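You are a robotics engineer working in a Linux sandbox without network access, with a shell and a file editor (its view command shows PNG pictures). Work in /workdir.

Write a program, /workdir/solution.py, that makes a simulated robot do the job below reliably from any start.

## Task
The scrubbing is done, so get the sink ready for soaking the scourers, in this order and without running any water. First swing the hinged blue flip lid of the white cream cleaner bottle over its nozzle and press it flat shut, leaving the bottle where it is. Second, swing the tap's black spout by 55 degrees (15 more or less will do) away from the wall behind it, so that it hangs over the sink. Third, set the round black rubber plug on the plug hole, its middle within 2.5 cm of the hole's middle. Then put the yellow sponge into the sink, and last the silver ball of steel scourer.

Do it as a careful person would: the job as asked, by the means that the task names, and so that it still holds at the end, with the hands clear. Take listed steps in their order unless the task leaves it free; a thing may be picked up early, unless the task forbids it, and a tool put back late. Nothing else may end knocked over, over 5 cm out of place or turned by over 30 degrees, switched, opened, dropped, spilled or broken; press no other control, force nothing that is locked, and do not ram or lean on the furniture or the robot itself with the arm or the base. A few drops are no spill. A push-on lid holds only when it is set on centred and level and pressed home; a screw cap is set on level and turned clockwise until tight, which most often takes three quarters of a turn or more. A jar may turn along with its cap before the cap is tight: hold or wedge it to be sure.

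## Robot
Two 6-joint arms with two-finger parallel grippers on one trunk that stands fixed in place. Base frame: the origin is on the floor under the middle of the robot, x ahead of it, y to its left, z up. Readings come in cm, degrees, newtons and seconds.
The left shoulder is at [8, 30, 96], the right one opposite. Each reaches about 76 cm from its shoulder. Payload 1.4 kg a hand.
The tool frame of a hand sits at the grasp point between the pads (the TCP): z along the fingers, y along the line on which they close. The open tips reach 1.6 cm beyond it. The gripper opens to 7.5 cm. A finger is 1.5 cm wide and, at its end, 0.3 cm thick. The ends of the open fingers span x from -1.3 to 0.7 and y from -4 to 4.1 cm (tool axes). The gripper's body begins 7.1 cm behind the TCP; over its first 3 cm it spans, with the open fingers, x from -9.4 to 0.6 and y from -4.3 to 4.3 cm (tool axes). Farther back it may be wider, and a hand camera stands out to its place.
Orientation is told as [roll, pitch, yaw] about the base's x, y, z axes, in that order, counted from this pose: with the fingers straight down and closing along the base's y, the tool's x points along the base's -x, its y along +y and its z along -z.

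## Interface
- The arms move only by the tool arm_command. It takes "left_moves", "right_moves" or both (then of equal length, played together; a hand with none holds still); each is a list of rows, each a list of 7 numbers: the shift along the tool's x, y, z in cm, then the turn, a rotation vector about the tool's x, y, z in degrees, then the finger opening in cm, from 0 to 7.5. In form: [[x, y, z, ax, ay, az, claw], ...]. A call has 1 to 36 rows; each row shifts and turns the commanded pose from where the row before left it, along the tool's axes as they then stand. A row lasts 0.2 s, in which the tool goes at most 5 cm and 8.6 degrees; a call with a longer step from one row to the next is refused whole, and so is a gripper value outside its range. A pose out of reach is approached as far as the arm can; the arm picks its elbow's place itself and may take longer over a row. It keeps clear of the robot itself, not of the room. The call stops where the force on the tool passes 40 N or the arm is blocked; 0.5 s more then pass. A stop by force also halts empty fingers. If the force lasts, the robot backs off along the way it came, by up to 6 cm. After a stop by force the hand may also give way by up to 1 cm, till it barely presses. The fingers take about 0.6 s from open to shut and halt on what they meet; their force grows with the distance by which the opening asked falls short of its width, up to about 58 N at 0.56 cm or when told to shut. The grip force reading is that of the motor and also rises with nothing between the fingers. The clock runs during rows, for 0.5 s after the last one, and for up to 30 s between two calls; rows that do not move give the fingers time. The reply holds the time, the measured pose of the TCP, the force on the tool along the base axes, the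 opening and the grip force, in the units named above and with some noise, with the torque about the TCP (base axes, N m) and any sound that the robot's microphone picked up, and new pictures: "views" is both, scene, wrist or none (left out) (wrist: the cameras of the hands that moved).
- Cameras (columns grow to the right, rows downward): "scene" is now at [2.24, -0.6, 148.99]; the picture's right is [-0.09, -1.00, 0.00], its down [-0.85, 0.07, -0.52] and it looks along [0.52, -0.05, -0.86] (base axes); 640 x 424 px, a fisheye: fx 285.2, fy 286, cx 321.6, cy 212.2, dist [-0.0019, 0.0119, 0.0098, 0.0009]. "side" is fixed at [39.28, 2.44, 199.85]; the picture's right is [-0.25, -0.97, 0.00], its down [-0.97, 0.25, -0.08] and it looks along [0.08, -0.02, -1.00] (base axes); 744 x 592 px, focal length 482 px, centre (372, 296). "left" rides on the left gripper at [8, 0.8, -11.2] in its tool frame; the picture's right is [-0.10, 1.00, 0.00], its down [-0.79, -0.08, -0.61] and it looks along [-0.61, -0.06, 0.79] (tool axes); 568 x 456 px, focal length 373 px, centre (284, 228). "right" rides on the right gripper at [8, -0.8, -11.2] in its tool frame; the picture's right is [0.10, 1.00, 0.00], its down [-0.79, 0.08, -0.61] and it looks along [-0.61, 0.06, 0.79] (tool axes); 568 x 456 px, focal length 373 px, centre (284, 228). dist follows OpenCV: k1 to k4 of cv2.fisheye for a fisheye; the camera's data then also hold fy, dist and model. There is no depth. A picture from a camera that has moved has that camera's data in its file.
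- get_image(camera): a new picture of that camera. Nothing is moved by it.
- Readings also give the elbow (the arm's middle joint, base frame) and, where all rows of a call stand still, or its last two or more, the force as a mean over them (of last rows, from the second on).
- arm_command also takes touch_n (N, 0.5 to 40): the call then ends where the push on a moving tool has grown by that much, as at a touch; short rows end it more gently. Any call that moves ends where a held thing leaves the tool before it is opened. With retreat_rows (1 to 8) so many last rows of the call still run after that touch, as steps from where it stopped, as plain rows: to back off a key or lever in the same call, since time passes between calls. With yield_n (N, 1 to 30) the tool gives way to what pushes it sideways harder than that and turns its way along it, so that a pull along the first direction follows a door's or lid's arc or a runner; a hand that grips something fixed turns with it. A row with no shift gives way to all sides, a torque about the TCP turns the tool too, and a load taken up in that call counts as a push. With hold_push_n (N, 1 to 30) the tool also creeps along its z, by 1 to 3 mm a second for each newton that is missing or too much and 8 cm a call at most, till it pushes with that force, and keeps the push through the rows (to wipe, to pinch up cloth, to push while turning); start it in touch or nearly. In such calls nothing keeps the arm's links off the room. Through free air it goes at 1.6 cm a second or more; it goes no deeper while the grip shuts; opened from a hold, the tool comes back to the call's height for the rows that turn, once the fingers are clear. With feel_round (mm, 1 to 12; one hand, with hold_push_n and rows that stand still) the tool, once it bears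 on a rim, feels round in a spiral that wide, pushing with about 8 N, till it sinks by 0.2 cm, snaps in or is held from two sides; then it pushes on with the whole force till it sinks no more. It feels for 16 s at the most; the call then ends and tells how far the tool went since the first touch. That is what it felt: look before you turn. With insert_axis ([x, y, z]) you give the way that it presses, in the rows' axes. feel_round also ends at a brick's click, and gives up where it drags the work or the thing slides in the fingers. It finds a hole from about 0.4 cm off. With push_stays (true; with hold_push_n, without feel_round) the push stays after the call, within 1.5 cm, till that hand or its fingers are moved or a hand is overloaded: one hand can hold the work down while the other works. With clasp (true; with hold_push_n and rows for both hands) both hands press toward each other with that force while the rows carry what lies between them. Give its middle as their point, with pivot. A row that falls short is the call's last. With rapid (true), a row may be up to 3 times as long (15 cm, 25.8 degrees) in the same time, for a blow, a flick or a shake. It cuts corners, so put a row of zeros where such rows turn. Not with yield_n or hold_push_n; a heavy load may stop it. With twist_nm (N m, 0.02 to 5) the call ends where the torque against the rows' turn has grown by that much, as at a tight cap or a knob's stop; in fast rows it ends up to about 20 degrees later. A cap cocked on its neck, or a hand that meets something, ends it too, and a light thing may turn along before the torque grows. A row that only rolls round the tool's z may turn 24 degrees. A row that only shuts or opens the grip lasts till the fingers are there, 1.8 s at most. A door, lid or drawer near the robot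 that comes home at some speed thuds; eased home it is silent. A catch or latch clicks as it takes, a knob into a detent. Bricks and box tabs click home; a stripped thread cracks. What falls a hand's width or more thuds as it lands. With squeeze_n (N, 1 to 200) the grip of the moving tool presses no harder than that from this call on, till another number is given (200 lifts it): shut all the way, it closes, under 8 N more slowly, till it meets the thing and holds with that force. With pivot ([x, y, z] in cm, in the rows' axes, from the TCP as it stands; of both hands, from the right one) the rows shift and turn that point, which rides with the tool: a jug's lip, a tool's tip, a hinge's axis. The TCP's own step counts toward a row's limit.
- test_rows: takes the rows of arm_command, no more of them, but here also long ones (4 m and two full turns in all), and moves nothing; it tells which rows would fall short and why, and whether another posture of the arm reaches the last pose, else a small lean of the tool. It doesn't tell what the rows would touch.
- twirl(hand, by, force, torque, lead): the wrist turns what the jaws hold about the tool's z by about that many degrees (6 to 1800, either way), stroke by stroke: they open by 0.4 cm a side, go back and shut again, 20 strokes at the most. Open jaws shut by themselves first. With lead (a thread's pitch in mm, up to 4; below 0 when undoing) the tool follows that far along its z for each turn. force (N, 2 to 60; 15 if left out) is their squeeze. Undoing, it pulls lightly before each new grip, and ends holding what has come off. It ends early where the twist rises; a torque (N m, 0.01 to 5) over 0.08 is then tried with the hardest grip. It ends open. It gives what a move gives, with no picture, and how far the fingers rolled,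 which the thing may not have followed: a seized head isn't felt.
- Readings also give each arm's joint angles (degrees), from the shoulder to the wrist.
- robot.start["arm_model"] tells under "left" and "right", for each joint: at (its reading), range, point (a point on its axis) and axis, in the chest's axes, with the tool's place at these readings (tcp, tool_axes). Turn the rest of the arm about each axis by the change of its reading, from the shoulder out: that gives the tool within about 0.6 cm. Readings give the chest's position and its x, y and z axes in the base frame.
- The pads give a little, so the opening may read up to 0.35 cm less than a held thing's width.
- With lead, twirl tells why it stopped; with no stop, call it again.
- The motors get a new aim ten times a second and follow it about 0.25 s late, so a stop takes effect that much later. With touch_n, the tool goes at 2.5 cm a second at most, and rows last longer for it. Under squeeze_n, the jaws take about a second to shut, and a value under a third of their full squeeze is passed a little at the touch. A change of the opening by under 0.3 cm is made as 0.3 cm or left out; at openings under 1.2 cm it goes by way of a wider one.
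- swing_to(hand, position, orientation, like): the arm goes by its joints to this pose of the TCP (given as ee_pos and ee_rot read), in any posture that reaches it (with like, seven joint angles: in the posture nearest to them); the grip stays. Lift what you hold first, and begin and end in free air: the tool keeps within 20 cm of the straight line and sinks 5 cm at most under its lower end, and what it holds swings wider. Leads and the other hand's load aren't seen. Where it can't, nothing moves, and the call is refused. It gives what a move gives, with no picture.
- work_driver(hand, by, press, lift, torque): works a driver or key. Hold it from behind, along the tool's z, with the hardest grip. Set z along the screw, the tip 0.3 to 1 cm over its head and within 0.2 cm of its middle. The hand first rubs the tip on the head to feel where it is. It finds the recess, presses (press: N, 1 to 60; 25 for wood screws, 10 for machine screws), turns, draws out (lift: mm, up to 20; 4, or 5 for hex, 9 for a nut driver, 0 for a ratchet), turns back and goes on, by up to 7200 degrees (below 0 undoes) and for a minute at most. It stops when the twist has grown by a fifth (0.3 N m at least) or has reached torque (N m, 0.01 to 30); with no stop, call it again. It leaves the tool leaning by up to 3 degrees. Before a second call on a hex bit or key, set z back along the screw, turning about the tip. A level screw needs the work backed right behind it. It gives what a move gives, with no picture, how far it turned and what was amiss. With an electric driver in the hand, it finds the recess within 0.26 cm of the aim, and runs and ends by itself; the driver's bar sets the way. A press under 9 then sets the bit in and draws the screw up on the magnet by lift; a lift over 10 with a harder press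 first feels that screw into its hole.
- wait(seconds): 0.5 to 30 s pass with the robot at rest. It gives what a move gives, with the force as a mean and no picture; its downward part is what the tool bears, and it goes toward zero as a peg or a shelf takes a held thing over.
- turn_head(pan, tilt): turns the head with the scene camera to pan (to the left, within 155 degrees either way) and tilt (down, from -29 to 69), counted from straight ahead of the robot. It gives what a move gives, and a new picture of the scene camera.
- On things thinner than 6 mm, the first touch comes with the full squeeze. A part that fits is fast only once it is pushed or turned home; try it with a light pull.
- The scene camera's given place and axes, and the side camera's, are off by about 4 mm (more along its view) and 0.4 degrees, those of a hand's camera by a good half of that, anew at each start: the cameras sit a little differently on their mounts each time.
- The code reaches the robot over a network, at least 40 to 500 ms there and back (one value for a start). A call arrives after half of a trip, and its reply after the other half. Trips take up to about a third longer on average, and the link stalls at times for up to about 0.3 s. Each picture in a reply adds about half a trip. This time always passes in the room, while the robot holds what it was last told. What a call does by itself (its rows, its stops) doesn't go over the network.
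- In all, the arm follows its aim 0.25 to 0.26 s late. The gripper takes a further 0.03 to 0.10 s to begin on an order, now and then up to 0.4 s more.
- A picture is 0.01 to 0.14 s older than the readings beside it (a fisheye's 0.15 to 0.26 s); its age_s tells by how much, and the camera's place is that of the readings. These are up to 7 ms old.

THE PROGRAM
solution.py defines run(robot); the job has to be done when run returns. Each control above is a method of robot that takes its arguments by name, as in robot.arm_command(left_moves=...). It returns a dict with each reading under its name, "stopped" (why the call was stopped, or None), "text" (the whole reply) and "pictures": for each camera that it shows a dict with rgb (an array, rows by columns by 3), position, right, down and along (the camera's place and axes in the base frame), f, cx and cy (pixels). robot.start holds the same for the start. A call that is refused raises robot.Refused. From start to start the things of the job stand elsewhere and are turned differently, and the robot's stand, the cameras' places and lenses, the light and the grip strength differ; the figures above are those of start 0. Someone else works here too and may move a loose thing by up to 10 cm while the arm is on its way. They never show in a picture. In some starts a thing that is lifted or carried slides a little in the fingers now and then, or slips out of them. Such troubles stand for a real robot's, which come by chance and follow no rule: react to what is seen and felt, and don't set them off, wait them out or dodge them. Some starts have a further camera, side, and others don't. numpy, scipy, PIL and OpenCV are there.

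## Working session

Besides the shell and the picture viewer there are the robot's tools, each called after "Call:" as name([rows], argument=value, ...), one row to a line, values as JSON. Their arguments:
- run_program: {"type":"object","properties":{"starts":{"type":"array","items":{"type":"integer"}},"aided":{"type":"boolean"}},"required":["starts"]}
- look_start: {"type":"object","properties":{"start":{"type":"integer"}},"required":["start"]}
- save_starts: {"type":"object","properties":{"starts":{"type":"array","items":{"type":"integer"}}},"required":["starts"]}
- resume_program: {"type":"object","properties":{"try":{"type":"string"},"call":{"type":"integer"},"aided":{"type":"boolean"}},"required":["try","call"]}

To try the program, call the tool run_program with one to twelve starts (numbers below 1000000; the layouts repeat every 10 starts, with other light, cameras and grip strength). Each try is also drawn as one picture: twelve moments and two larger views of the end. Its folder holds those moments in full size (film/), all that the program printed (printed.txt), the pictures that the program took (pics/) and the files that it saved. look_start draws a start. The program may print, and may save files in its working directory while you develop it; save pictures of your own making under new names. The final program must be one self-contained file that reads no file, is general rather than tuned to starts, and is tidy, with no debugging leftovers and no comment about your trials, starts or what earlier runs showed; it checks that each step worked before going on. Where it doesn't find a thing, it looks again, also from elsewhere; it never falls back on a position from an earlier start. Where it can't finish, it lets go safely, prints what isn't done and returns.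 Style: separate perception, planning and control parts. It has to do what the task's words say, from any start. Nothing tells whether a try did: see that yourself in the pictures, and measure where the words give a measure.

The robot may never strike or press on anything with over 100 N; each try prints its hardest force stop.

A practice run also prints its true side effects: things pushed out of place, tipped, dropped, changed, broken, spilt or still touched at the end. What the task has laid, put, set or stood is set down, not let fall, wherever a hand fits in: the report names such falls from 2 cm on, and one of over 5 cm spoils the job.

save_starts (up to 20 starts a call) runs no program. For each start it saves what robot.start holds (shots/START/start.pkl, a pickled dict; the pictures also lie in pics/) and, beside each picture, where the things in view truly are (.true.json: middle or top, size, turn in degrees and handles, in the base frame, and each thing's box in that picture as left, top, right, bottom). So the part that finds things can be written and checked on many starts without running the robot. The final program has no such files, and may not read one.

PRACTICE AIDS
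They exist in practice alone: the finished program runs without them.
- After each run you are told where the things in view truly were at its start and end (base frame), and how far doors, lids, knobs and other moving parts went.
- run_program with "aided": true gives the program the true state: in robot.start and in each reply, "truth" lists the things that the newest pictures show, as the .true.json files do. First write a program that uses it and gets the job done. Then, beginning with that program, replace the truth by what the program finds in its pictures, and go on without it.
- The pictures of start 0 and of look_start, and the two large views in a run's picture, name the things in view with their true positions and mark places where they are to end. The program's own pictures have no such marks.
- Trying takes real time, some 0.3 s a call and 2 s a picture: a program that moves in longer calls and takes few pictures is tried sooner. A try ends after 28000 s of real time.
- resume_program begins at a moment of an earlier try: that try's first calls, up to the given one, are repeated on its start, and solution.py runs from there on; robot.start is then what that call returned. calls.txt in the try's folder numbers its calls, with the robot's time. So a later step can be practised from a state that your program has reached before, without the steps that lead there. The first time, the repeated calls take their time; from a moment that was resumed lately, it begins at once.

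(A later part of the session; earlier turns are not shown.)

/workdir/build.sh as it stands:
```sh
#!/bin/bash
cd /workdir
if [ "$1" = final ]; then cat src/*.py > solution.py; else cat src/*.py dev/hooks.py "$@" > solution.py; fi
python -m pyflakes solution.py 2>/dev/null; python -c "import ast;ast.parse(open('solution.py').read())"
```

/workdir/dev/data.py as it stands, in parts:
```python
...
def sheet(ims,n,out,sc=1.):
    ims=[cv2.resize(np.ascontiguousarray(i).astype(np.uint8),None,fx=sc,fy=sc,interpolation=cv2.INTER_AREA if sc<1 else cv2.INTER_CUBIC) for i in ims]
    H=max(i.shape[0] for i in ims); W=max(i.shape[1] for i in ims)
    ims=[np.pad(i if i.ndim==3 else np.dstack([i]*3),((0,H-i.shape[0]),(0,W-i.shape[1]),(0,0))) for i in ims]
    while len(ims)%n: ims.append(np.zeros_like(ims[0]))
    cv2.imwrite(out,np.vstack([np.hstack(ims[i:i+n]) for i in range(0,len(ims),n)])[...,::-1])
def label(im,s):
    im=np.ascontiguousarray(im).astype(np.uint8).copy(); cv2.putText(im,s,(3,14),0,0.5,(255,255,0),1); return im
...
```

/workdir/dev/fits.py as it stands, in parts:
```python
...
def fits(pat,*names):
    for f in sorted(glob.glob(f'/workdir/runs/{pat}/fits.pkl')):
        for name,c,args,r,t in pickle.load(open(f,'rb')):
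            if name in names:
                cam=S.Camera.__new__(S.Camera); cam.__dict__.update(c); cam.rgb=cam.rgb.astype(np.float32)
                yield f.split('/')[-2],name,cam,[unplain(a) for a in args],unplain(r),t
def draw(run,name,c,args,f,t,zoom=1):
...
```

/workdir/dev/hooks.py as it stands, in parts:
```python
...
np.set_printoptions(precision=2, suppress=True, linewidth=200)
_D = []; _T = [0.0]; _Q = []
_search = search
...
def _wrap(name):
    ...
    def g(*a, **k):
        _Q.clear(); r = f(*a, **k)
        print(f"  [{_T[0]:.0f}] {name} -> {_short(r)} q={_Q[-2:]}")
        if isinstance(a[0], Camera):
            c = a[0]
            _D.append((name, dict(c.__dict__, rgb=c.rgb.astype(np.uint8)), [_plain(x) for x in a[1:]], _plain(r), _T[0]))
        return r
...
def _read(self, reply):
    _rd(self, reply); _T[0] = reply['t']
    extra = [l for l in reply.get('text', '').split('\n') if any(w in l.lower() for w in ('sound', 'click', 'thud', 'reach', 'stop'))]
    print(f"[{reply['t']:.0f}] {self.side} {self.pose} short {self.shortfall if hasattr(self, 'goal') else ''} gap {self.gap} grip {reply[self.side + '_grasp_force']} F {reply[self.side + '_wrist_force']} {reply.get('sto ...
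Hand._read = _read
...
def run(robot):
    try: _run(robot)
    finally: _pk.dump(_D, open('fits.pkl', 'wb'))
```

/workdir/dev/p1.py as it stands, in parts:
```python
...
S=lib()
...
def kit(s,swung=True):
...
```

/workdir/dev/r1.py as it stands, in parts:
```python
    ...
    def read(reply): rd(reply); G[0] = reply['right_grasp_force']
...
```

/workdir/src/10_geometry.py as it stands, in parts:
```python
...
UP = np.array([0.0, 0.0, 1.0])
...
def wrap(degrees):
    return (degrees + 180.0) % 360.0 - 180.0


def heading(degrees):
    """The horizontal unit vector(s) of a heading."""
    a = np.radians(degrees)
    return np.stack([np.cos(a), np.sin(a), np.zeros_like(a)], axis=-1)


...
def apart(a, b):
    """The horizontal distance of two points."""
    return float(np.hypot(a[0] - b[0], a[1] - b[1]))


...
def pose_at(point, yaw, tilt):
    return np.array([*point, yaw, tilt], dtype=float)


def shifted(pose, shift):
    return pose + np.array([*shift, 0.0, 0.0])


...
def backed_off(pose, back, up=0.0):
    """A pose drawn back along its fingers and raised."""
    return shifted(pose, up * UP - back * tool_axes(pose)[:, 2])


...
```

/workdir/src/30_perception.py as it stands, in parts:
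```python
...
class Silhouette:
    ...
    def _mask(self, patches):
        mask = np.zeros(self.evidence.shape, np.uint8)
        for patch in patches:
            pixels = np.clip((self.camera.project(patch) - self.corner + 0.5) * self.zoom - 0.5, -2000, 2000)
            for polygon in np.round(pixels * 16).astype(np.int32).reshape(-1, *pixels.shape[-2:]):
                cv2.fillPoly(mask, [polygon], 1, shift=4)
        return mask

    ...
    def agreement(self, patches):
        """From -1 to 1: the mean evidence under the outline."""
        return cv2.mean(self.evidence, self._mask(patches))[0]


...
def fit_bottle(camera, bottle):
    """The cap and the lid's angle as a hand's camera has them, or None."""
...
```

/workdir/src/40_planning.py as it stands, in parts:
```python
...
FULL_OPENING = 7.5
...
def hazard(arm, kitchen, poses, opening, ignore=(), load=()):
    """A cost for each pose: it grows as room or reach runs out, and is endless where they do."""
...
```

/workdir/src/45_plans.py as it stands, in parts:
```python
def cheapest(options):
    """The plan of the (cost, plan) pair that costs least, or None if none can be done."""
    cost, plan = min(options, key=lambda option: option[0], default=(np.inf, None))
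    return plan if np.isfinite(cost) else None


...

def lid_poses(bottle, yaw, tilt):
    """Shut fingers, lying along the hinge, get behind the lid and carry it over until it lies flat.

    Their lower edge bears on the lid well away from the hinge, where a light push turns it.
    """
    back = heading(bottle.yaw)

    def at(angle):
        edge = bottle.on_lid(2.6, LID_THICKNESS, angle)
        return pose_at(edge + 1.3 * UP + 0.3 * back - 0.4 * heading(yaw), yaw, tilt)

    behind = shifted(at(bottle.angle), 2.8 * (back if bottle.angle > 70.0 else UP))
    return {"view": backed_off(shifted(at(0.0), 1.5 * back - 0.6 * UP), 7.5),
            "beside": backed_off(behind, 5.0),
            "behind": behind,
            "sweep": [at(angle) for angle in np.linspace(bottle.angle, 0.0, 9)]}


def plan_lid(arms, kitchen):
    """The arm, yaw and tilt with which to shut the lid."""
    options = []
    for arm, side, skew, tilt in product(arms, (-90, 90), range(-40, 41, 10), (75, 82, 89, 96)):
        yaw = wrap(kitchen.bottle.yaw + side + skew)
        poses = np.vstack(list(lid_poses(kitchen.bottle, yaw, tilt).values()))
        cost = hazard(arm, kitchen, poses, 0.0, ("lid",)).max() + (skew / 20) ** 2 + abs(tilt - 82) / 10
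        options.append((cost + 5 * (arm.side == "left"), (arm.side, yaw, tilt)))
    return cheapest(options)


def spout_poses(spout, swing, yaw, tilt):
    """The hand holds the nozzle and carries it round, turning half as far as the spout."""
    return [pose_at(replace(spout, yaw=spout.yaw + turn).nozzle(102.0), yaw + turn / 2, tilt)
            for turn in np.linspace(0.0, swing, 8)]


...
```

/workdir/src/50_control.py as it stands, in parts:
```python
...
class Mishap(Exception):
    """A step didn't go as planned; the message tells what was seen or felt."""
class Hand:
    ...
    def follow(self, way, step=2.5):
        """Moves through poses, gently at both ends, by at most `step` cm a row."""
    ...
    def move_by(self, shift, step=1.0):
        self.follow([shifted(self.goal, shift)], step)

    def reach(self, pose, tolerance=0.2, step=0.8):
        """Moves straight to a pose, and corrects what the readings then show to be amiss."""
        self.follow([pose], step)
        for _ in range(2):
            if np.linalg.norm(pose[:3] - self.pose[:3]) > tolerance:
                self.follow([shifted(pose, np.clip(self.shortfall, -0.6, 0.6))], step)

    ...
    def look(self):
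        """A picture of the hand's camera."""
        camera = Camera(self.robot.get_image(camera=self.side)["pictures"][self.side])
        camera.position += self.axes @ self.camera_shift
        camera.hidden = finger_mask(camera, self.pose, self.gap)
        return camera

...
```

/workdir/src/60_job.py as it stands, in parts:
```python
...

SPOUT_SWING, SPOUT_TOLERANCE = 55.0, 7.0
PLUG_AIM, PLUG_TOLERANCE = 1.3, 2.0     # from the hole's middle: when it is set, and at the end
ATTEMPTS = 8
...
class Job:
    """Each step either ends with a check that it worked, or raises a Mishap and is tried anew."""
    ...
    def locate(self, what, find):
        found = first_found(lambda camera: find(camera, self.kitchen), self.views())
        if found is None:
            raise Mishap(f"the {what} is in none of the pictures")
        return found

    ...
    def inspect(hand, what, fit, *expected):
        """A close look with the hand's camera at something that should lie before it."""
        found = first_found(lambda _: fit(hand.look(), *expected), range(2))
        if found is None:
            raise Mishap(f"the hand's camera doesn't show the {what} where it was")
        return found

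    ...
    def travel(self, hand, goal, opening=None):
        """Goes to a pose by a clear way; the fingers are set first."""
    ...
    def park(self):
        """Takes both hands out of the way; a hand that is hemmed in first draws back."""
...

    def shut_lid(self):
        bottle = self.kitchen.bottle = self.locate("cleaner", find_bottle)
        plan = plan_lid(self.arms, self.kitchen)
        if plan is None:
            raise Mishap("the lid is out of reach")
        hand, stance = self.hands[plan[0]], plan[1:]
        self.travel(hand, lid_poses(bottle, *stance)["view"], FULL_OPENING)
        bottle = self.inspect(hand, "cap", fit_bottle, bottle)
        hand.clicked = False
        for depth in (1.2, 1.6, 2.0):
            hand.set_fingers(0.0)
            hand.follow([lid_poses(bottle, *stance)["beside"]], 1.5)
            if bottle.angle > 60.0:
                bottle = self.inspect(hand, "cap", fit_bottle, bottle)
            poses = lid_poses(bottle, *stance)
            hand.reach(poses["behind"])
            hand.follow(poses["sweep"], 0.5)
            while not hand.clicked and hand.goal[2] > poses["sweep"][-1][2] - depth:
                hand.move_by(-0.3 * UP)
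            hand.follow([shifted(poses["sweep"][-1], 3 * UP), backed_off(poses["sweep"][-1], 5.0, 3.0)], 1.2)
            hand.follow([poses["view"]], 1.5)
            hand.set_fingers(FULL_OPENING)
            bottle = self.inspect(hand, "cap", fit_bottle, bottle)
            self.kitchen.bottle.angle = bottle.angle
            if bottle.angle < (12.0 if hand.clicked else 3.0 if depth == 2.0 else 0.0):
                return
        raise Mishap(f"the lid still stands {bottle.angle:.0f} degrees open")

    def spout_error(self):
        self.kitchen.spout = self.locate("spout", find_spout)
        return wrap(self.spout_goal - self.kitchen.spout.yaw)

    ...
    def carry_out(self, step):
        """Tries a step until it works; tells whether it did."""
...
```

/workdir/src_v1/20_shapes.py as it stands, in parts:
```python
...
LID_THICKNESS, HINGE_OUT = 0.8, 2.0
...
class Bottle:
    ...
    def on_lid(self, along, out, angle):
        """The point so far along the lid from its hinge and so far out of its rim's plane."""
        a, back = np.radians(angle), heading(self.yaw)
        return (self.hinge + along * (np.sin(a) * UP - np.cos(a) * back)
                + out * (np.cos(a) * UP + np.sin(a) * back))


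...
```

```bash
cd /workdir && cat > dev/f4.py <<'EOF'
import sys; sys.path.insert(0,'dev')
from fits import *
ims=[label(draw(*x)[0:330,130:560],f'{x[0]} {x[5]:.0f}') for x in fits(sys.argv[1],'fit_bottle')]
sheet(ims[:24],6,'tmp/m.png',0.85)
EOF
python dev/f4.py '016_*'
```

```text
(no output)
```

View /workdir/tmp/m.png

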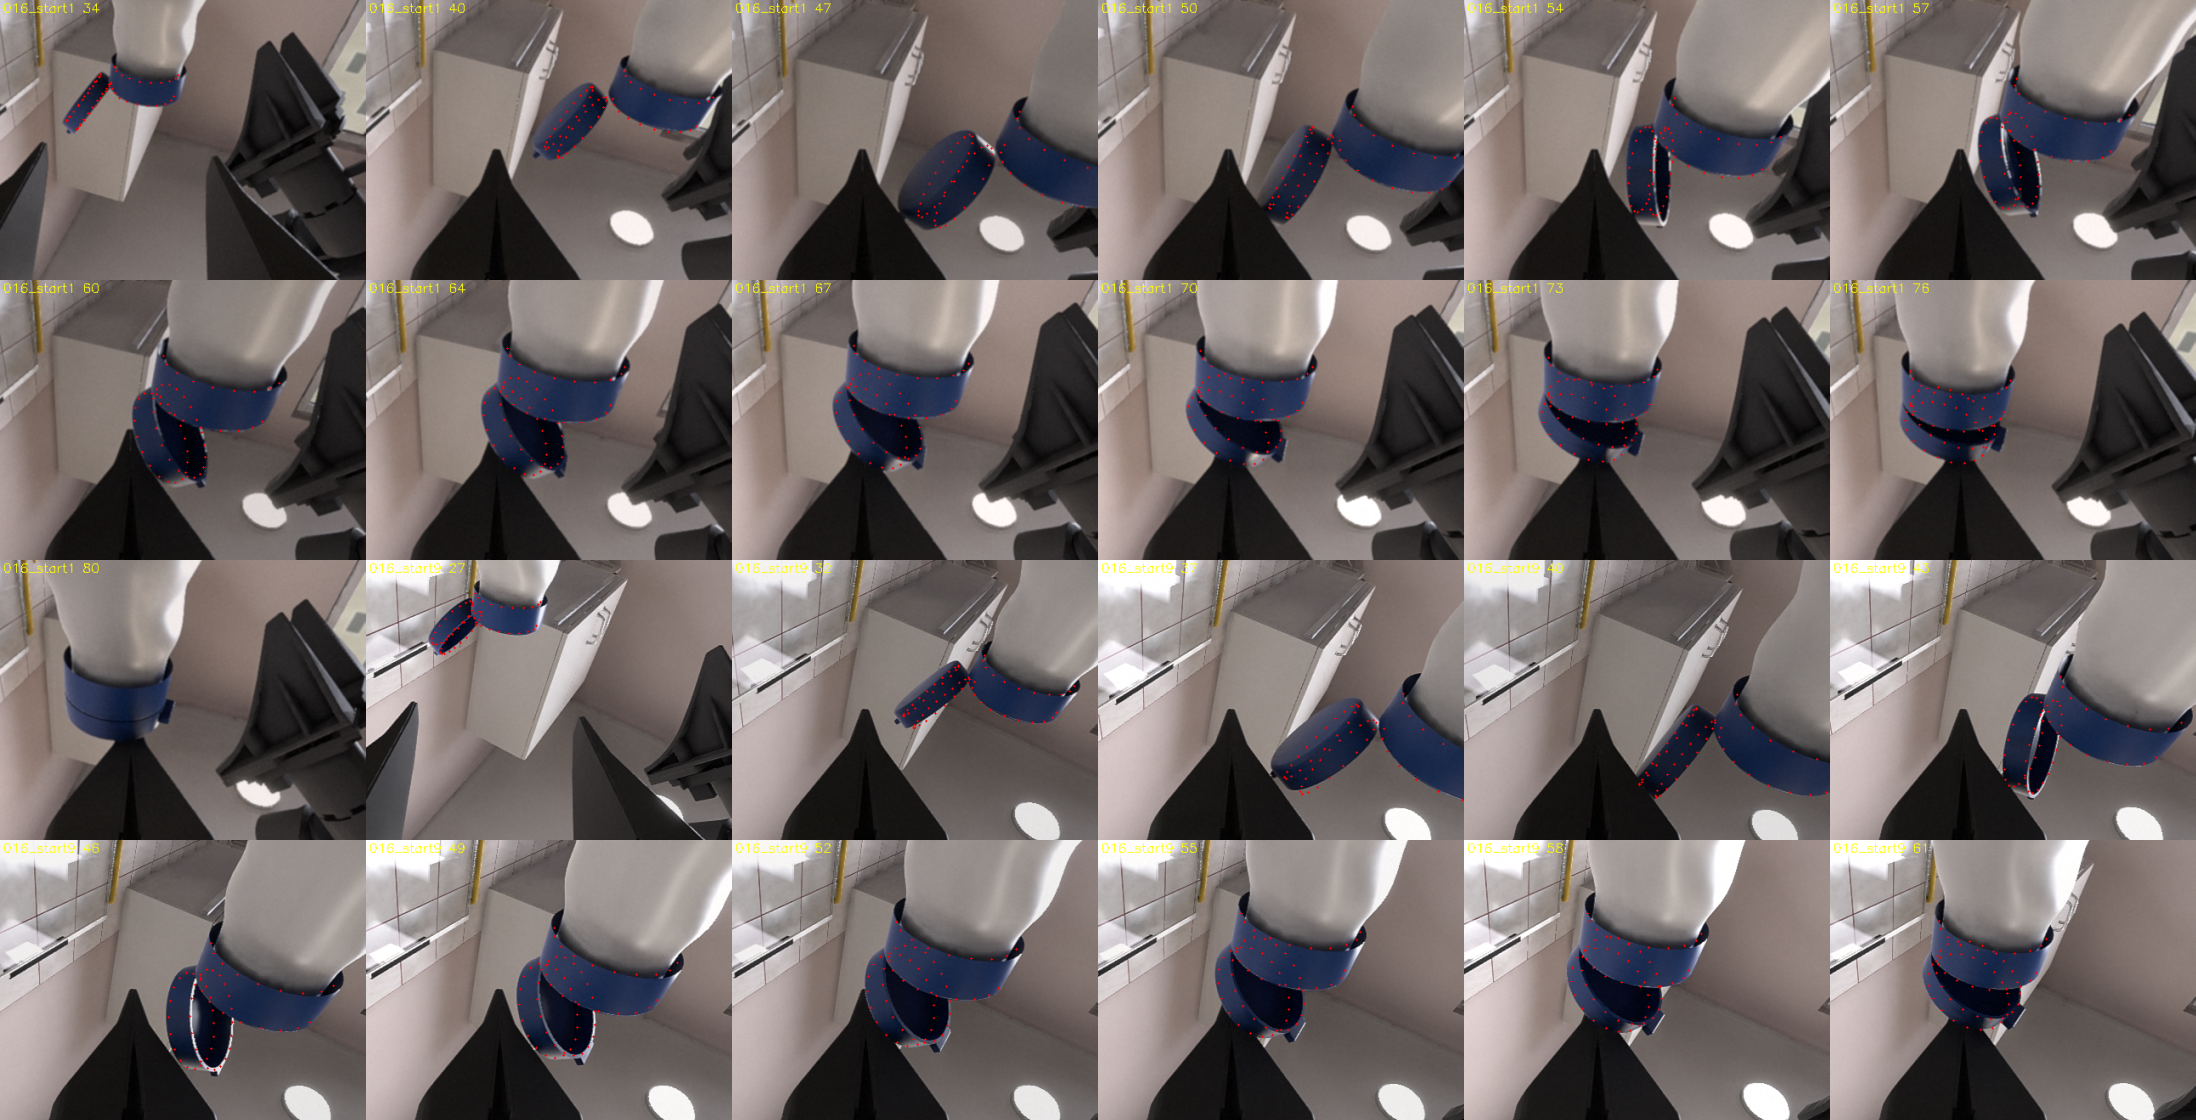

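```bash
cd /workdir && python - <<'EOF'
p='src/45_plans.py'; s=open(p).read()
a=s.index('def lid_poses'); b=s.index('def spout_poses')
s=s[:a]+'''def lid_poses(bottle, yaw, tilt):
    """The open fingers take the lid between them; the flat inside of the far one carries it over.

    That finger's lower edge bears on the lid well away from the hinge, where a light push turns it.
    """
    back, across = heading(bottle.yaw), heading(yaw + 90.0)
    to_tcp = 1.1 * UP - np.sign(back @ across) * FULL_OPENING / 2 * across - 0.2 * heading(yaw)
    sweep = [pose_at(bottle.on_lid(2.6, LID_THICKNESS, angle) + to_tcp, yaw, tilt)
             for angle in np.linspace(bottle.angle, 0.0, 9)]
    if bottle.angle > 70.0:
        behind = shifted(sweep[0], (2.0 + abs(back @ heading(yaw))) * back - 0.4 * UP)
    else:
        behind = shifted(sweep[0], 1.5 * back + 2.0 * UP)
    return {"view": backed_off(pose_at(bottle.top + back + 1.5 * UP, yaw, tilt), 7.5),
            "beside": backed_off(behind, 4.5), "behind": behind, "sweep": sweep,
            "clear": [shifted(sweep[-1], 3.0 * UP), backed_off(sweep[-1], 5.5, 3.0)]}


def plan_lid(arms, kitchen):
    """The arm, yaw and tilt with which to shut the lid."""
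    options = []
    for arm, side, skew, tilt in product(arms, (-90, 90), range(-45, 46, 5), (75, 82, 89, 96)):
        yaw = wrap(kitchen.bottle.yaw + side + skew)
        poses = np.vstack(list(lid_poses(kitchen.bottle, yaw, tilt).values()))
        cost = hazard(arm, kitchen, poses, FULL_OPENING, ("lid",)).max() + (skew / 12) ** 2 + abs(tilt - 85) / 10
        options.append((cost + 3 * (arm.side == "left"), (arm.side, yaw, tilt)))
    return cheapest(options)


'''+s[b:]
open(p,'w').write(s)

p='src/60_job.py'; s=open(p).read()
a=s.index('    def shut_lid'); b=s.index('    def spout_error')
s=s[:a]+'''    def fold_lid(self, hand, bottle, poses):
        """Pushes the lid over in short strokes, and gives way as soon as the bottle goes along."""
        passed = [poses["beside"], poses["behind"]]
        hand.reach(poses["behind"], 0.5)
        sweep = poses["sweep"]
        for stroke in ([(poses["behind"] + sweep[0]) / 2], sweep[:2], sweep[2:4], sweep[4:6]):
            hand.follow(stroke, 0.5)
            seen = fit_bottle(hand.look(), bottle)
            if seen is None or apart(seen.top, bottle.top) > BOTTLE_TOLERANCE:
                hand.follow(passed[::-1], 0.5)
                raise Mishap("the bottle's cap doesn't stay in its place")
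            passed += stroke
        hand.follow(sweep[6:], 0.5)

    def shut_lid(self):
        bottle = self.kitchen.bottle = self.locate("cleaner", find_bottle)
        plan = plan_lid(self.arms, self.kitchen)
        if plan is None:
            raise Mishap("the lid is out of reach")
        hand, stance = self.hands[plan[0]], plan[1:]
        self.travel(hand, lid_poses(bottle, *stance)["view"], FULL_OPENING)
        bottle = self.inspect(hand, "cap", fit_bottle, bottle)
        hand.clicked = False
        for depth in (1.2, 1.6, 2.0):
            hand.follow([lid_poses(bottle, *stance)["beside"]], 1.2)
            if bottle.angle > 70.0:
                bottle = self.inspect(hand, "cap", fit_bottle, bottle)
            poses = lid_poses(bottle, *stance)
            self.fold_lid(hand, bottle, poses)
            while not hand.clicked and hand.goal[2] > poses["sweep"][-1][2] - depth:
                hand.move_by(-0.3 * UP)
            hand.follow([*poses["clear"], poses["view"]], 1.2)
            bottle = self.inspect(hand, "cap", fit_bottle, bottle)
            self.kitchen.bottle.angle = bottle.angle
            if bottle.angle < (12.0 if hand.clicked else 3.0 if depth == 2.0 else 0.0):
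                return
        raise Mishap(f"the lid still stands {bottle.angle:.0f} degrees open")

'''+s[b:]
s=s.replace("SPOUT_SWING, SPOUT_TOLERANCE = 55.0, 7.0\n","BOTTLE_TOLERANCE = 1.2\nSPOUT_SWING, SPOUT_TOLERANCE = 55.0, 7.0\n")
open(p,'w').write(s)

p='src/30_perception.py'; s=open(p).read()
s=s.replace('''        """From -1 to 1: the mean evidence under the outline."""
        return cv2.mean(self.evidence, self._mask(patches))[0]
''','''        """From -1 to 1: the mean evidence under what is in sight of the outline."""
        return cv2.mean(self.evidence, self._mask(patches) & (self.evidence != 0))[0]
''')
open(p,'w').write(s)
EOF
cat > dev/p3.py <<'EOF'
import sys; sys.path.insert(0,'dev')
from p1 import *
for s in (0,1,2,3,9):
    for d in [(0,0),(8,0),(-4,0),(0,8),(0,-8),(6,6)]:
        K=kit(s,False); K.bottle.top[:2]+=d
        out=[]
        for a in arms:
            p=S.plan_lid([a],K); out.append(p and (p[0],round(p[1]),p[2]))
        print(s,K.bottle.top,out,S.plan_lid(arms,K)[0] if any(out) else None)
EOF
python dev/p3.py
cat > dev/r6.py <<'EOF'


def _run(robot):
    job = Job(robot); job.carry_out(job.get_ready); print(job.carry_out(job.shut_lid)); job.park()
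EOF
./build.sh dev/r6.py
```

```text
0 [ 41.5  21.5 106.6] [('left', -65, 75), ('right', 90, 82)] right
0 [ 49.5  21.5 106.6] [('left', -65, 75), ('right', 85, 96)] right
0 [ 37.5  21.5 106.6] [('left', -60, 75), ('right', 90, 82)] right
0 [ 41.5  29.5 106.6] [('left', -50, 75), ('right', 90, 96)] right
0 [ 41.5  13.5 106.6] [('left', -75, 75), ('right', 90, 82)] right
0 [ 47.5  27.5 106.6] [('left', -60, 75), ('right', 70, 96)] right
1 [ 41.5  26.5 106.6] [('left', -55, 75), ('right', 90, 89)] right
1 [ 49.5  26.5 106.6] [('left', -60, 75), None] left
1 [ 37.5  26.5 106.6] [('left', -50, 75), ('right', 90, 82)] right
1 [ 41.5  34.5 106.6] [('left', 55, 75), None] left
1 [ 41.5  18.5 106.6] [('left', -70, 75), ('right', 90, 82)] right
1 [ 47.5  32.5 106.6] [('left', 60, 75), None] left
2 [ 46.5  21.5 106.6] [('left', -65, 75), ('right', 90, 89)] right
2 [ 54.5  21.5 106.6] [('left', -65, 82), ('right', 60, 96)] left
2 [ 42.5  21.5 106.6] [('left', -65, 75), ('right', 90, 82)] right
2 [ 46.5  29.5 106.6] [('left', -55, 75), None] left
2 [ 46.5  13.5 106.6] [('left', -75, 75), ('right', 90, 82)] right
2 [ 52.5  27.5 106.6] [('left', -60, 75), None] left
3 [ 46.5  16.5 106.6] [('left', -75, 75), ('right', 90, 82)] right
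3 [ 54.5  16.5 106.6] [('left', -70, 82), ('right', 80, 96)] right
3 [ 42.5  16.5 106.6] [('left', -70, 75), ('right', 90, 82)] right
3 [ 46.5  24.5 106.6] [('left', -60, 75), ('right', 80, 89)] right
3 [ 46.5   8.5 106.6] [('left', -80, 82), ('right', 90, 82)] right
3 [ 52.5  22.5 106.6] [('left', -65, 75), ('right', 70, 96)] right
9 [ 46.5  26.5 106.6] [('left', -60, 75), ('right', 80, 96)] right
9 [ 54.5  26.5 106.6] [('left', -60, 75), None] left
9 [ 42.5  26.5 106.6] [('left', -55, 75), ('right', 90, 89)] right
9 [ 46.5  34.5 106.6] [('left', 60, 75), None] left
9 [ 46.5  18.5 106.6] [('left', -70, 75), ('right', 90, 82)] right
9 [ 52.5  32.5 106.6] [('left', 60, 75), None] left
```

```bash
cd /workdir && python - <<'EOF'
p='dev/hooks.py'; s=open(p).read()
s=s.replace("_D = []; _T = [0.0]; _Q = []","""_D = []; _T = [0.0]; _Q = []; _L = []
import builtins as _b
def _log(*a): _L.append(' '.join(str(x) for x in a))
def print(*a): _log(*a); _b.print(f'[{_T[0]:.0f}]', *a)""")
s=s.replace('        print(f"  [{_T','        _log(f"  [{_T').replace('    print(f"[{reply','    _log(f"[{reply')
s=s.replace("finally: _pk.dump(_D, open('fits.pkl', 'wb'))","finally: _pk.dump(_D, open('fits.pkl', 'wb')); open('log.txt', 'w').write('\\n'.join(_L) + '\\n')")
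open(p,'w').write(s)
EOF
cat > dev/r6.py <<'EOF'


def _run(robot):
    job = Job(robot); job.carry_out(job.get_ready)
    if job.kitchen.drain[1] < -26 or job.kitchen.drain[0] < 59: job.arms = job.arms[:1]
    print(job.carry_out(job.shut_lid)); job.park()
EOF
./build.sh dev/r6.py
```

```text
(no output)
```

Call:
run_program(starts=[9,2,1,3])

```text
start 9: the program ran to its end; ended at 180 s after 63 calls; force stops 0; side effects: none; picture: runs/017_start9/film.png
truly, at the start (base frame, cm): cream cleaner flip lid middle [49.8, 26.5, 108.2], turned to 120.0 degrees (shut 0.0, open 150.0); tap spout middle [82.8, -12.4, 110.6], turned to 55.0 degrees (shut -100.0, open 60.0); sink plug middle [48.6, 9.3, 87.5], turned -105.0 degrees; plug hole top [61.5, -18.7, 71.8], turned -90.0 degrees; sponge middle [63.3, 13.6, 88.0]; sink top [63.8, -18.8, 72.4], turned -90.0 degrees; steel scourer middle [42.5, 14.5, 87.7]; oven knob middle [33.7, 42.5, 79.0], turned to 0.0 degrees (shut 0.0, open 240.0); pan support middle [50.5, 49.9, 86.2], turned -90.0 degrees; cream cleaner middle [46.5, 26.5, 96.3], turned -90.0 degrees; sponge cloth middle [63.1, 12.6, 86.5], its own corners [[57.5, 21.7, 86.2], [56.9, 3.8, 86.2], [57.7, 4.0, 86.6], [58.3, 21.8, 86.6]], 53% lying open; belly pot middle [76.0, 49.9, 92.7], turned -138.0 degrees; pan support middle [76.0, 49.9, 86.2], turned -90.0 degrees; pot lid middle [76.0, 49.9, 99.5], turned -90.0 degrees; right sink cupboard door middle [37.3, -24.8, 46.4], turned to 0.0 degrees (shut 0.0, open 88.0)
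truly, at the end (base frame, cm): cream cleaner flip lid middle [47.1, 26.5, 108.2], turned to 37.8 degrees (shut 0.0, open 150.0); tap spout middle [82.8, -12.4, 110.6], turned to 55.0 degrees (shut -100.0, open 60.0); sink plug middle [48.6, 9.3, 87.5], turned -105.0 degrees; plug hole top [61.5, -18.7, 71.8], turned -90.0 degrees; sponge middle [63.3, 13.6, 88.0]; sink top [63.8, -18.8, 72.4], turned -90.0 degrees; steel scourer middle [42.5, 14.5, 87.7]; cream cleaner middle [46.5, 26.5, 96.3], turned -90.0 degrees; oven knob middle [33.7, 42.5, 79.0], turned to 0.0 degrees (shut 0.0, open 240.0); small burner cap middle [50.5, 49.9, 86.4], turned -90.0 degrees; pan support middle [50.5, 49.9, 86.2], turned -90.0 degrees; back right ring knob middle [33.7, 66.5, 79.0], turned to 0.0 degrees (shut 0.0, open 160.0); front right ring knob middle [33.7, 74.0, 79.0], turned to 0.0 degrees (shut 0.0, open 160.0)
truly, parts that move: cream cleaner flip lid turns from 0 (shut) to 150 (open) degrees: 120 at the start, 37.8 to 120 on the way, 37.8 at the end; tap spout turns from -100 (shut) to 60 (open) degrees: 55 at the start, 55 to 55 on the way, 55 at the end; oven knob turns from 0 (shut) to 240 (open) degrees: 0 at the start, 0 to 0 on the way, 0 at the end; right sink cupboard door turns from 0 (shut) to 88 (open) degrees: 0 at the start, 0 to 0 on the way, 0 at the end; back right ring knob turns from 0 (shut) to 160 (open) degrees: 0 at the start, 0 to 0 on the way, 0 at the end; front right ring knob turns from 0 (shut) to 160 (open) degrees: 0 at the start, 0 to 0 on the way, 0 at the end; tap heat knob turns from 0 (shut) to 95 (open) degrees: -0 at the start, -0 to -0 on the way, -0 at the end; tap lever turns from 0 (shut) to 30 (open) degrees: 0 at the start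, 0 to 0 on the way, 0 at the end
[54] Starting the step anew: the bottle's cap doesn't stay in its place
[68] Starting the step anew: the hand's camera doesn't show the cap where it was
[84] Starting the step anew: the hand's camera doesn't show the cap where it was
[104] Starting the step anew: the hand's camera doesn't show the cap where it was
[121] Starting the step anew: the hand's camera doesn't show the cap where it was
[139] Starting the step anew: the hand's camera doesn't show the cap where it was
[156] Starting the step anew: the hand's camera doesn't show the cap where it was
[172] Starting the step anew: the hand's camera doesn't show the cap where it was
[172] False

start 2: the program ran to its end; ended at 64 s after 30 calls; force stops 0; side effects: none; picture: runs/017_start2/film.png
truly, at the start (base frame, cm): cream cleaner flip lid middle [49.8, 21.5, 108.2], turned to 120.0 degrees (shut 0.0, open 150.0); tap spout middle [82.8, -17.4, 110.6], turned to 55.0 degrees (shut -100.0, open 60.0); sink plug middle [44.0, 1.4, 87.5], turned -80.0 degrees; plug hole top [61.5, -23.7, 71.8], turned -90.0 degrees; sponge middle [63.3, 8.6, 88.0]; sink top [63.8, -23.8, 72.4], turned -90.0 degrees; steel scourer middle [42.5, 9.5, 87.7]; oven knob middle [33.7, 37.5, 79.0], turned to 0.0 degrees (shut 0.0, open 240.0); cream cleaner middle [46.5, 21.5, 96.3], turned -90.0 degrees; pan support middle [50.5, 44.9, 86.2], turned -90.0 degrees; back right ring knob middle [33.7, 61.5, 79.0], turned to 0.0 degrees (shut 0.0, open 160.0); sponge cloth middle [63.1, 7.6, 86.5], its own corners [[57.5, 16.7, 86.2], [56.9, -1.2, 86.2], [57.7, -1.0, 86.6], [58.3, 16.8, 86.6]], 53% lying open; front right ring knob middle [33.7, 69.0, 79.0], turned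 to 0.0 degrees (shut 0.0, open 160.0); right sink cupboard door middle [37.3, -29.8, 46.4], turned to 0.0 degrees (shut 0.0, open 88.0)
truly, at the end (base frame, cm): cream cleaner flip lid middle [46.5, 21.5, 107.0], turned to -0.0 degrees (shut 0.0, open 150.0); tap spout middle [82.8, -17.4, 110.6], turned to 55.0 degrees (shut -100.0, open 60.0); sink plug middle [44.0, 1.4, 87.5], turned -80.0 degrees; plug hole top [61.5, -23.7, 71.8], turned -90.0 degrees; sponge middle [63.3, 8.6, 88.0]; sink top [63.8, -23.8, 72.4], turned -90.0 degrees; steel scourer middle [42.5, 9.5, 87.7]; cream cleaner middle [46.5, 21.5, 96.3], turned -90.0 degrees; small burner cap middle [50.5, 44.9, 86.4], turned -90.0 degrees; pan support middle [50.5, 44.9, 86.2], turned -90.0 degrees; oven knob middle [33.7, 37.5, 79.0], turned to 0.0 degrees (shut 0.0, open 240.0); back right ring knob middle [33.7, 61.5, 79.0], turned to 0.0 degrees (shut 0.0, open 160.0); front right ring knob middle [33.7, 69.0, 79.0], turned to 0.0 degrees (shut 0.0, open 160.0); pan support middle [50.5, 75.9, 86.2], turned -90.0 degrees
truly, parts that move: cream cleaner flip lid turns from 0 (shut) to 150 (open) degrees: 120 at the start, -0 to 120 on the way, -0 at the end; tap spout turns from -100 (shut) to 60 (open) degrees: 55 at the start, 55 to 55 on the way, 55 at the end; oven knob turns from 0 (shut) to 240 (open) degrees: 0 at the start, 0 to 0 on the way, 0 at the end; back right ring knob turns from 0 (shut) to 160 (open) degrees: 0 at the start, 0 to 0 on the way, 0 at the end; front right ring knob turns from 0 (shut) to 160 (open) degrees: 0 at the start, 0 to 0 on the way, 0 at the end; right sink cupboard door turns from 0 (shut) to 88 (open) degrees: 0 at the start, 0 to 0 on the way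, 0 at the end; tap heat knob turns from 0 (shut) to 95 (open) degrees: -0 at the start, -0 to -0 on the way, -0 at the end; tap lever turns from 0 (shut) to 30 (open) degrees: 0 at the start, 0 to 0 on the way, 0 at the end
[56] True

start 1: the program ran to its end; ended at 67 s after 35 calls; force stops 0; side effects: none; picture: runs/017_start1/film.png
truly, at the start (base frame, cm): cream cleaner flip lid middle [44.8, 26.5, 108.2], turned to 120.0 degrees (shut 0.0, open 150.0); tap spout middle [77.8, -12.4, 110.6], turned to 55.0 degrees (shut -100.0, open 60.0); sink plug middle [46.9, 17.3, 87.5], turned -20.0 degrees; plug hole top [56.5, -18.7, 71.8], turned -90.0 degrees; sponge middle [58.3, 13.6, 88.0]; sink top [58.8, -18.8, 72.4], turned -90.0 degrees; steel scourer middle [37.5, 14.5, 87.7]; small burner cap middle [45.5, 49.9, 86.4], turned -90.0 degrees; pan support middle [45.5, 49.9, 86.2], turned -90.0 degrees; oven knob middle [28.7, 42.5, 79.0], turned to 0.0 degrees (shut 0.0, open 240.0); cream cleaner middle [41.5, 26.5, 96.3], turned -90.0 degrees; pan support middle [71.0, 49.9, 86.2], turned -90.0 degrees; belly pot middle [71.0, 49.9, 92.7], turned -138.0 degrees; sponge cloth middle [58.1, 12.6, 86.5], its own corners [[52.5, 21.7, 86.2], [51.9, 3.8, 86.2], [52.7, 4.0, 86.6], [53.3, 21.8, 86.6]], 53% lying open; pot lid middle [71.0, 49.9, 99.5], turned -90.0 degrees; hand soap bottle middle [79.9, -32.6, 92.1], turned -90.0 degrees
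truly, at the end (base frame, cm): cream cleaner flip lid middle [41.5, 26.5, 107.0], turned to -0.0 degrees (shut 0.0, open 150.0); tap spout middle [77.8, -12.4, 110.6], turned to 55.0 degrees (shut -100.0, open 60.0); sink plug middle [46.9, 17.3, 87.5], turned -20.0 degrees; plug hole top [56.5, -18.7, 71.8], turned -90.0 degrees; sponge middle [58.3, 13.6, 88.0]; sink top [58.8, -18.8, 72.4], turned -90.0 degrees; steel scourer middle [37.5, 14.5, 87.7]; cream cleaner middle [41.5, 26.5, 96.3], turned -90.0 degrees; small burner cap middle [45.5, 49.9, 86.4], turned -90.0 degrees; pan support middle [45.5, 49.9, 86.2], turned -90.0 degrees; oven knob middle [28.7, 42.5, 79.0], turned to 0.0 degrees (shut 0.0, open 240.0); back right ring knob middle [28.7, 66.5, 79.0], turned to 0.0 degrees (shut 0.0, open 160.0); pot lid middle [71.0, 49.9, 99.5], turned -90.0 degrees; belly pot middle [71.0, 49.9, 92.7], turned -138.0 degrees; front right ring knob middle [28.7, 74.0, 79.0], turned to 0.0 degrees (shut 0.0, open 160.0); sponge cloth middle [58.1, 12.6, 86.5], its own corners [[52.5, 21.7, 86.2], [51.9, 3.8, 86.2], [52.7, 4.0, 86.6], [53.3, 21.8, 86.6]], 53% lying open
truly, parts that move: cream cleaner flip lid turns from 0 (shut) to 150 (open) degrees: 120 at the start, -0 to 120 on the way, -0 at the end; tap spout turns from -100 (shut) to 60 (open) degrees: 55 at the start, 55 to 55 on the way, 55 at the end; oven knob turns from 0 (shut) to 240 (open) degrees: 0 at the start, 0 to 0 on the way, 0 at the end; hand soap pump slides from 0 (shut) to 11 (open) mm: -0 at the start, -0 to -0 on the way, -0 at the end; right sink cupboard door turns from 0 (shut) to 88 (open) degrees: 0 at the start, 0 to 0 on the way, 0 at the end; back right ring knob turns from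 0 (shut) to 160 (open) degrees: 0 at the start, 0 to 0 on the way, 0 at the end; front right ring knob turns from 0 (shut) to 160 (open) degrees: 0 at the start, 0 to 0 on the way, 0 at the end; tap heat knob turns from 0 (shut) to 95 (open) degrees: -0 at the start, -0 to -0 on the way, -0 at the end
[61] True

start 3: the program ran to its end; ended at 59 s after 30 calls; force stops 0; side effects: none; picture: runs/017_start3/film.png
truly, at the start (base frame, cm): cream cleaner flip lid middle [49.8, 16.5, 108.2], turned to 120.0 degrees (shut 0.0, open 150.0); tap spout middle [82.8, -22.4, 110.6], turned to 55.0 degrees (shut -100.0, open 60.0); sink plug middle [47.3, -2.0, 87.5], turned 106.0 degrees; plug hole top [61.5, -28.8, 71.8], turned -90.0 degrees; sponge middle [63.3, 3.6, 88.0]; sink top [63.8, -28.8, 72.4], turned -90.0 degrees; steel scourer middle [42.5, 4.5, 87.7]; oven knob middle [33.7, 32.5, 79.0], turned to 0.0 degrees (shut 0.0, open 240.0); small burner cap middle [50.5, 39.9, 86.4], turned -90.0 degrees; pan support middle [50.5, 39.9, 86.2], turned -90.0 degrees; cream cleaner middle [46.5, 16.5, 96.3], turned -90.0 degrees; sponge cloth middle [63.1, 2.6, 86.5], its own corners [[57.5, 11.7, 86.2], [56.9, -6.2, 86.2], [57.7, -6.0, 86.6], [58.3, 11.8, 86.6]], 53% lying open; pan support middle [76.0, 39.9, 86.2], turned -90.0 degrees; belly pot middle [76.0, 39.9, 92.7], turned -138.0 degrees; pot lid middle [76.0, 39.9, 99.5], turned -90.0 degrees; right sink cupboard door middle [37.3, -34.8, 46.4], turned to 0.0 degrees (shut 0.0, open 88.0)
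truly, at the end (base frame, cm): cream cleaner flip lid middle [46.5, 16.5, 107.0], turned to -0.0 degrees (shut 0.0, open 150.0); tap spout middle [82.8, -22.4, 110.6], turned to 55.0 degrees (shut -100.0, open 60.0); sink plug middle [47.3, -2.0, 87.5], turned 106.0 degrees; plug hole top [61.5, -28.8, 71.8], turned -90.0 degrees; sponge middle [63.3, 3.6, 88.0]; sink top [63.8, -28.8, 72.4], turned -90.0 degrees; steel scourer middle [42.5, 4.5, 87.7]; small burner cap middle [50.5, 39.9, 86.4], turned -90.0 degrees; pan support middle [50.5, 39.9, 86.2], turned -90.0 degrees; oven knob middle [33.7, 32.5, 79.0], turned to 0.0 degrees (shut 0.0, open 240.0); cream cleaner middle [46.5, 16.5, 96.3], turned -90.0 degrees; back right ring knob middle [33.7, 56.5, 79.0], turned to 0.0 degrees (shut 0.0, open 160.0); front right ring knob middle [33.7, 64.0, 79.0], turned to 0.0 degrees (shut 0.0, open 160.0); pan support middle [50.5, 70.9, 86.2], turned -90.0 degrees; front left ring knob middle [33.7, 71.5, 79.0], turned to 0.0 degrees (shut 0.0, open 160.0)
truly, parts that move: cream cleaner flip lid turns from 0 (shut) to 150 (open) degrees: 120 at the start, -0 to 120 on the way, -0 at the end; tap spout turns from -100 (shut) to 60 (open) degrees: 55 at the start, 55 to 55 on the way, 55 at the end; oven knob turns from 0 (shut) to 240 (open) degrees: 0 at the start, 0 to 0 on the way, 0 at the end; right sink cupboard door turns from 0 (shut) to 88 (open) degrees: 0 at the start, 0 to 0 on the way, 0 at the end; tap lever turns from 0 (shut) to 30 (open) degrees: 0 at the start, 0 to 0 on the way, 0 at the end; tap heat knob turns from 0 (shut) to 95 (open) degrees: -0 at the start, -0 to -0 on the way, -0 at the end; back right ring knob turns from 0 (shut)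 to 160 (open) degrees: 0 at the start, 0 to 0 on the way, 0 at the end; front right ring knob turns from 0 (shut) to 160 (open) degrees: 0 at the start, 0 to 0 on the way, 0 at the end
[52] True
```

```bash
cd /workdir && for s in 9 2 1; do echo == $s; grep -A34 -m1 plan_lid runs/017_start$s/log.txt | cut -c1-150; done; python dev/f4.py '017_start9'
```

```text
== 9
  [20] plan_lid -> ('right', np.float64(80.5417305627567), 96) q=[]
[29] right [ 45.82  19.49 107.49  80.3   96.2 ] short [ 0.22 -0.3  -0.17] gap 7.5 grip 0.1 F [-8.4, -7.6, -0.6]  
  [29] fit_bottle -> [ 47.52  26.91 105.34] yaw 1 angle 119.6 q=[1.99, 0.95]
[32] right [ 49.18  23.09 107.57  80.8   96.1 ] short [ 0.04 -0.02 -0.14] gap 7.5 grip 0.0 F [-10.2, -9.3, -0.5]  
  [32] fit_bottle -> [ 47.11  26.73 105.73] yaw 3 angle 117.5 q=[2.0, 0.92]
[36] right [ 49.49  27.46 108.59  80.82  96.09] short [ 0.    0.04 -0.22] gap 7.5 grip 0.1 F [-11.9, -11.8, -2.3]  
[38] right [ 48.47  27.51 108.28  80.92  95.58] short [-0.09 -0.07  0.29] gap 7.5 grip 0.1 F [7.1, 6.5, 1.0]  
  [38] fit_bottle -> [ 46.97  26.4  105.76] yaw 4 angle 120.6 q=[2.0, 0.93]
[41] right [ 46.83  27.4  108.9   80.42  95.89] short [-0.11 -0.06  0.29] gap 7.5 grip 0.0 F [7.3, 6.9, 0.6]  
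  [41] fit_bottle -> [ 46.98  26.4  105.56] yaw -1 angle 92.5 q=[2.0, 0.92]
[44] right [ 45.51  27.29 109.11  80.43  95.46] short [-0.12 -0.02  0.44] gap 7.5 grip 0.0 F [1.7, -0.7, -0.4]  
  [44] fit_bottle -> [ 46.91  26.57 105.72] yaw 4 angle 73.6 q=[1.98, 0.78]
[47] right [ 44.13  27.19 108.91  80.63  95.67] short [-0.07 -0.    0.3 ] gap 7.5 grip 0.1 F [5.7, 6.3, 0.2]  
  [47] fit_bottle -> [ 47.21  27.94 106.2 ] yaw 18 angle 89.0 q=[1.97, 0.73]
[54] right [ 49.02  23.15 107.5   80.3   95.7 ] short [-0.26 -0.06  0.4 ] gap 7.5 grip 0.0 F [6.6, 5.5, 0.7]  
Starting the step anew: the bottle's cap doesn't stay in its place
[61] right [ 34.66 -34.07 108.29  -8.51  60.6 ] short [ 0.06  0.03 -0.29] gap 7.5 grip 0.1 F [-0.3, 3.3, 0.9]  
  [61] find_bottle -> [ 46.75  26.54 106.6 ] yaw -159 angle 120.0 q=[0.91, 0.64]
  [61] plan_lid -> ('left', np.float64(-58.85676023380597), 75) q=[]
[68] left [ 41.95  32.44 109.85 -58.43  74.61] short [ 0.12 -0.06  0.19] gap 7.5 grip 0.0 F [-1.7, -5.1, -2.3]  
  [68] fit_bottle -> None q=[1.33, 0.43]
  [68] fit_bottle -> None q=[1.33, 0.44]
Starting the step anew: the hand's camera doesn't show the cap where it was
[76] left [ 32.2   42.37 107.72  24.99  59.4 ] short [ 0.08 -0.11  0.28] gap 7.5 grip 0.0 F [-0.9, -0.6, 3.4]  
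  [76] find_bottle -> [ 46.72  26.51 106.6 ] yaw -159 angle 120.0 q=[0.91, 0.64]
  [76] plan_lid -> ('left', np.float64(-58.83732792973967), 75) q=[]
[84] left [ 42.03  32.57 109.97 -58.72  74.61] short [ 0.01 -0.22  0.07] gap 7.5 grip 0.0 F [-1.9, -5.4, -3.0]  
  [84] fit_bottle -> None q=[1.33, 0.42]
  [84] fit_bottle -> None q=[1.33, 0.41]
Starting the step anew: the hand's camera doesn't show the cap where it was
[94] left [ 32.34  42.35 107.68  25.    59.5 ] short [-0.06 -0.09  0.32] gap 7.5 grip 0.0 F [-0.5, -3.2, 2.1]  
  [94] find_bottle -> [ 46.62  26.45 106.6 ] yaw -159 angle 120.0 q=[0.91, 0.63]
  [94] plan_lid -> ('left', np.float64(-59.214506109071095), 75) q=[]
[104] left [ 42.02  32.48 109.88 -58.81  74.52] short [-0.04 -0.16  0.16] gap 7.5 grip 0.0 F [-3.6, -5.9, -3.8]  
  [104] fit_bottle -> None q=[1.33, 0.42]
== 2
  [20] plan_lid -> ('right', np.float64(91.62395492874646), 89) q=[]
[29] right [ 47.66  14.35 108.16  91.3   89.06] short [-0.07 -0.07  0.07] gap 7.49 grip 0.0 F [-5.7, -3.6, -1.2]  
  [29] fit_bottle -> [ 46.7   21.3  106.51] yaw 1 angle 120.2 q=[2.0, 0.94]
[33] right [ 48.89  16.74 109.22  92.1   89.02] short [ 0.2  -0.1  -0.08] gap 7.49 grip 0.0 F [-10.4, -8.1, -3.4]  
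  [33] fit_bottle -> [ 46.56  21.14 106.51] yaw 5 angle 117.0 q=[2.0, 0.93]
[37] right [ 48.6   21.36 109.27  92.1   89.08] short [ 0.14 -0.03 -0.1 ] gap 7.49 grip 0.1 F [-12.5, -9.7, -4.0]  
[38] right [ 47.63  21.33 109.1   91.9   89.1 ] short [ 0.09 -0.09  0.27] gap 7.49 grip 0.0 F [6.3, 5.4, 1.4]  
  [38] fit_bottle -> [ 46.75  20.94 106.67] yaw 1 angle 114.2 q=[1.99, 0.96]
[42] right [ 46.05  21.27 109.67  92.    89.12] short [ 0.09 -0.16  0.31] gap 7.49 grip 0.1 F [6.2, 5.3, 1.5]  
  [42] fit_bottle -> [ 46.82  21.11 106.68] yaw 5 angle 93.7 q=[1.99, 0.9]
[45] right [ 44.8   21.   109.92  91.9   89.  ] short [0.02 0.   0.41] gap 7.49 grip 0.1 F [6.5, 4.7, 0.8]  
  [45] fit_bottle -> [ 46.87  21.23 106.53] yaw 7 angle 62.5 q=[1.96, 0.9]
[49] right [ 43.44  20.91 109.78  92.    89.  ] short [ 0.05 -0.02  0.21] gap 7.49 grip 0.0 F [10.2, 8.4, 1.6]  
  [49] fit_bottle -> [ 47.26  21.85 106.84] yaw 20 angle 33.0 q=[1.9, 0.84]
[52] right [ 42.16  20.8  108.14  92.    89.  ] short [ 0.06 -0.02  0.27] gap 7.49 grip 0.0 F [4.7, 3.4, 0.3]  ['heard: click']
[56] right [ 47.78  13.66 108.13  91.3   88.76] short [-0.01  0.07  0.01] gap 7.49 grip 0.0 F [-9.8, -5.1, -1.5]  
  [56] fit_bottle -> [ 46.85  20.97 106.33] yaw 2 angle 3.6 q=[1.4, 0.96]
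True
[64] right [ 34.67 -34.04 107.86  -8.57  59.8 ] short [0.04 0.02 0.14] gap 7.49 grip 0.1 F [0.4, 0.2, 2.2]  
== 1
  [27] plan_lid -> ('left', np.float64(-51.753071776606646), 75) q=[]
[33] left [ 37.62  32.8  109.84 -51.14  74.71] short [ 0.05 -0.07  0.2 ] gap 7.5 grip 0.1 F [-1.7, -3.3, -2.8]  
  [33] fit_bottle -> [ 40.58  27.41 106.41] yaw -0 angle 122.0 q=[2.0, 0.87]
[37] left [ 41.38  28.48 110.21 -52.2   75.42] short [ 0.12  0.15 -0.16] gap 7.5 grip 0.0 F [0.5, 2.3, 3.2]  
  [37] fit_bottle -> [ 40.53  27.06 106.62] yaw -2 angle 122.1 q=[2.0, 0.89]
[41] left [ 44.11  24.56 108.86 -51.99  75.1 ] short [0.05 0.1  0.23] gap 7.5 grip 0.1 F [-1.5, 1.2, 1.5]  
[43] left [ 42.92  24.79 109.41 -51.37  75.11] short [-0.08 -0.08 -0.12] gap 7.5 grip 0.1 F [3.3, 0.2, 2.0]  
  [43] fit_bottle -> [ 40.53  27.07 106.58] yaw -1 angle 117.3 q=[1.9, 0.91]
[47] left [ 41.    24.91 110.18 -51.38  74.91] short [-0.03 -0.14 -0.21] gap 7.5 grip 0.0 F [2.4, 0.2, -0.2]  
  [47] fit_bottle -> [ 40.39  27.14 106.47] yaw -1 angle 79.2 q=[2.0, 0.92]
[50] left [ 39.65  24.88 110.46 -51.15  74.81] short [-0.03 -0.06 -0.03] gap 7.5 grip 0.0 F [2.2, -0.4, 1.2]  
  [50] fit_bottle -> [ 40.28  27.2  106.38] yaw -1 angle 59.8 q=[2.0, 0.92]
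[54] left [ 38.23  24.97 110.22 -51.15  74.91] short [-0.01 -0.1  -0.08] gap 7.5 grip 0.1 F [3.6, 0.5, 2.5]  
  [54] fit_bottle -> [ 40.23  27.19 106.28] yaw -1 angle 41.0 q=[2.0, 0.94]
[57] left [ 36.77  24.99 108.49 -51.43  74.8 ] short [ 0.09 -0.07  0.03] gap 7.5 grip 0.0 F [2.5, 0.8, 2.4]  ['heard: click']
[61] left [ 36.99  32.86 109.77 -51.25  74.3 ] short [ 0.05 -0.14  0.29] gap 7.5 grip 0.0 F [-0.2, -4.1, -2.3]  
  [61] fit_bottle -> [ 41.93  25.74 106.27] yaw -9 angle 7.8 q=[1.71, 0.76]
True
[67] left [ 32.35  42.26 107.63  24.96  59.4 ] short [-0.07 -0.02  0.37] gap 7.5 grip 0.0 F [-0.5, -1.2, 1.7]  
```

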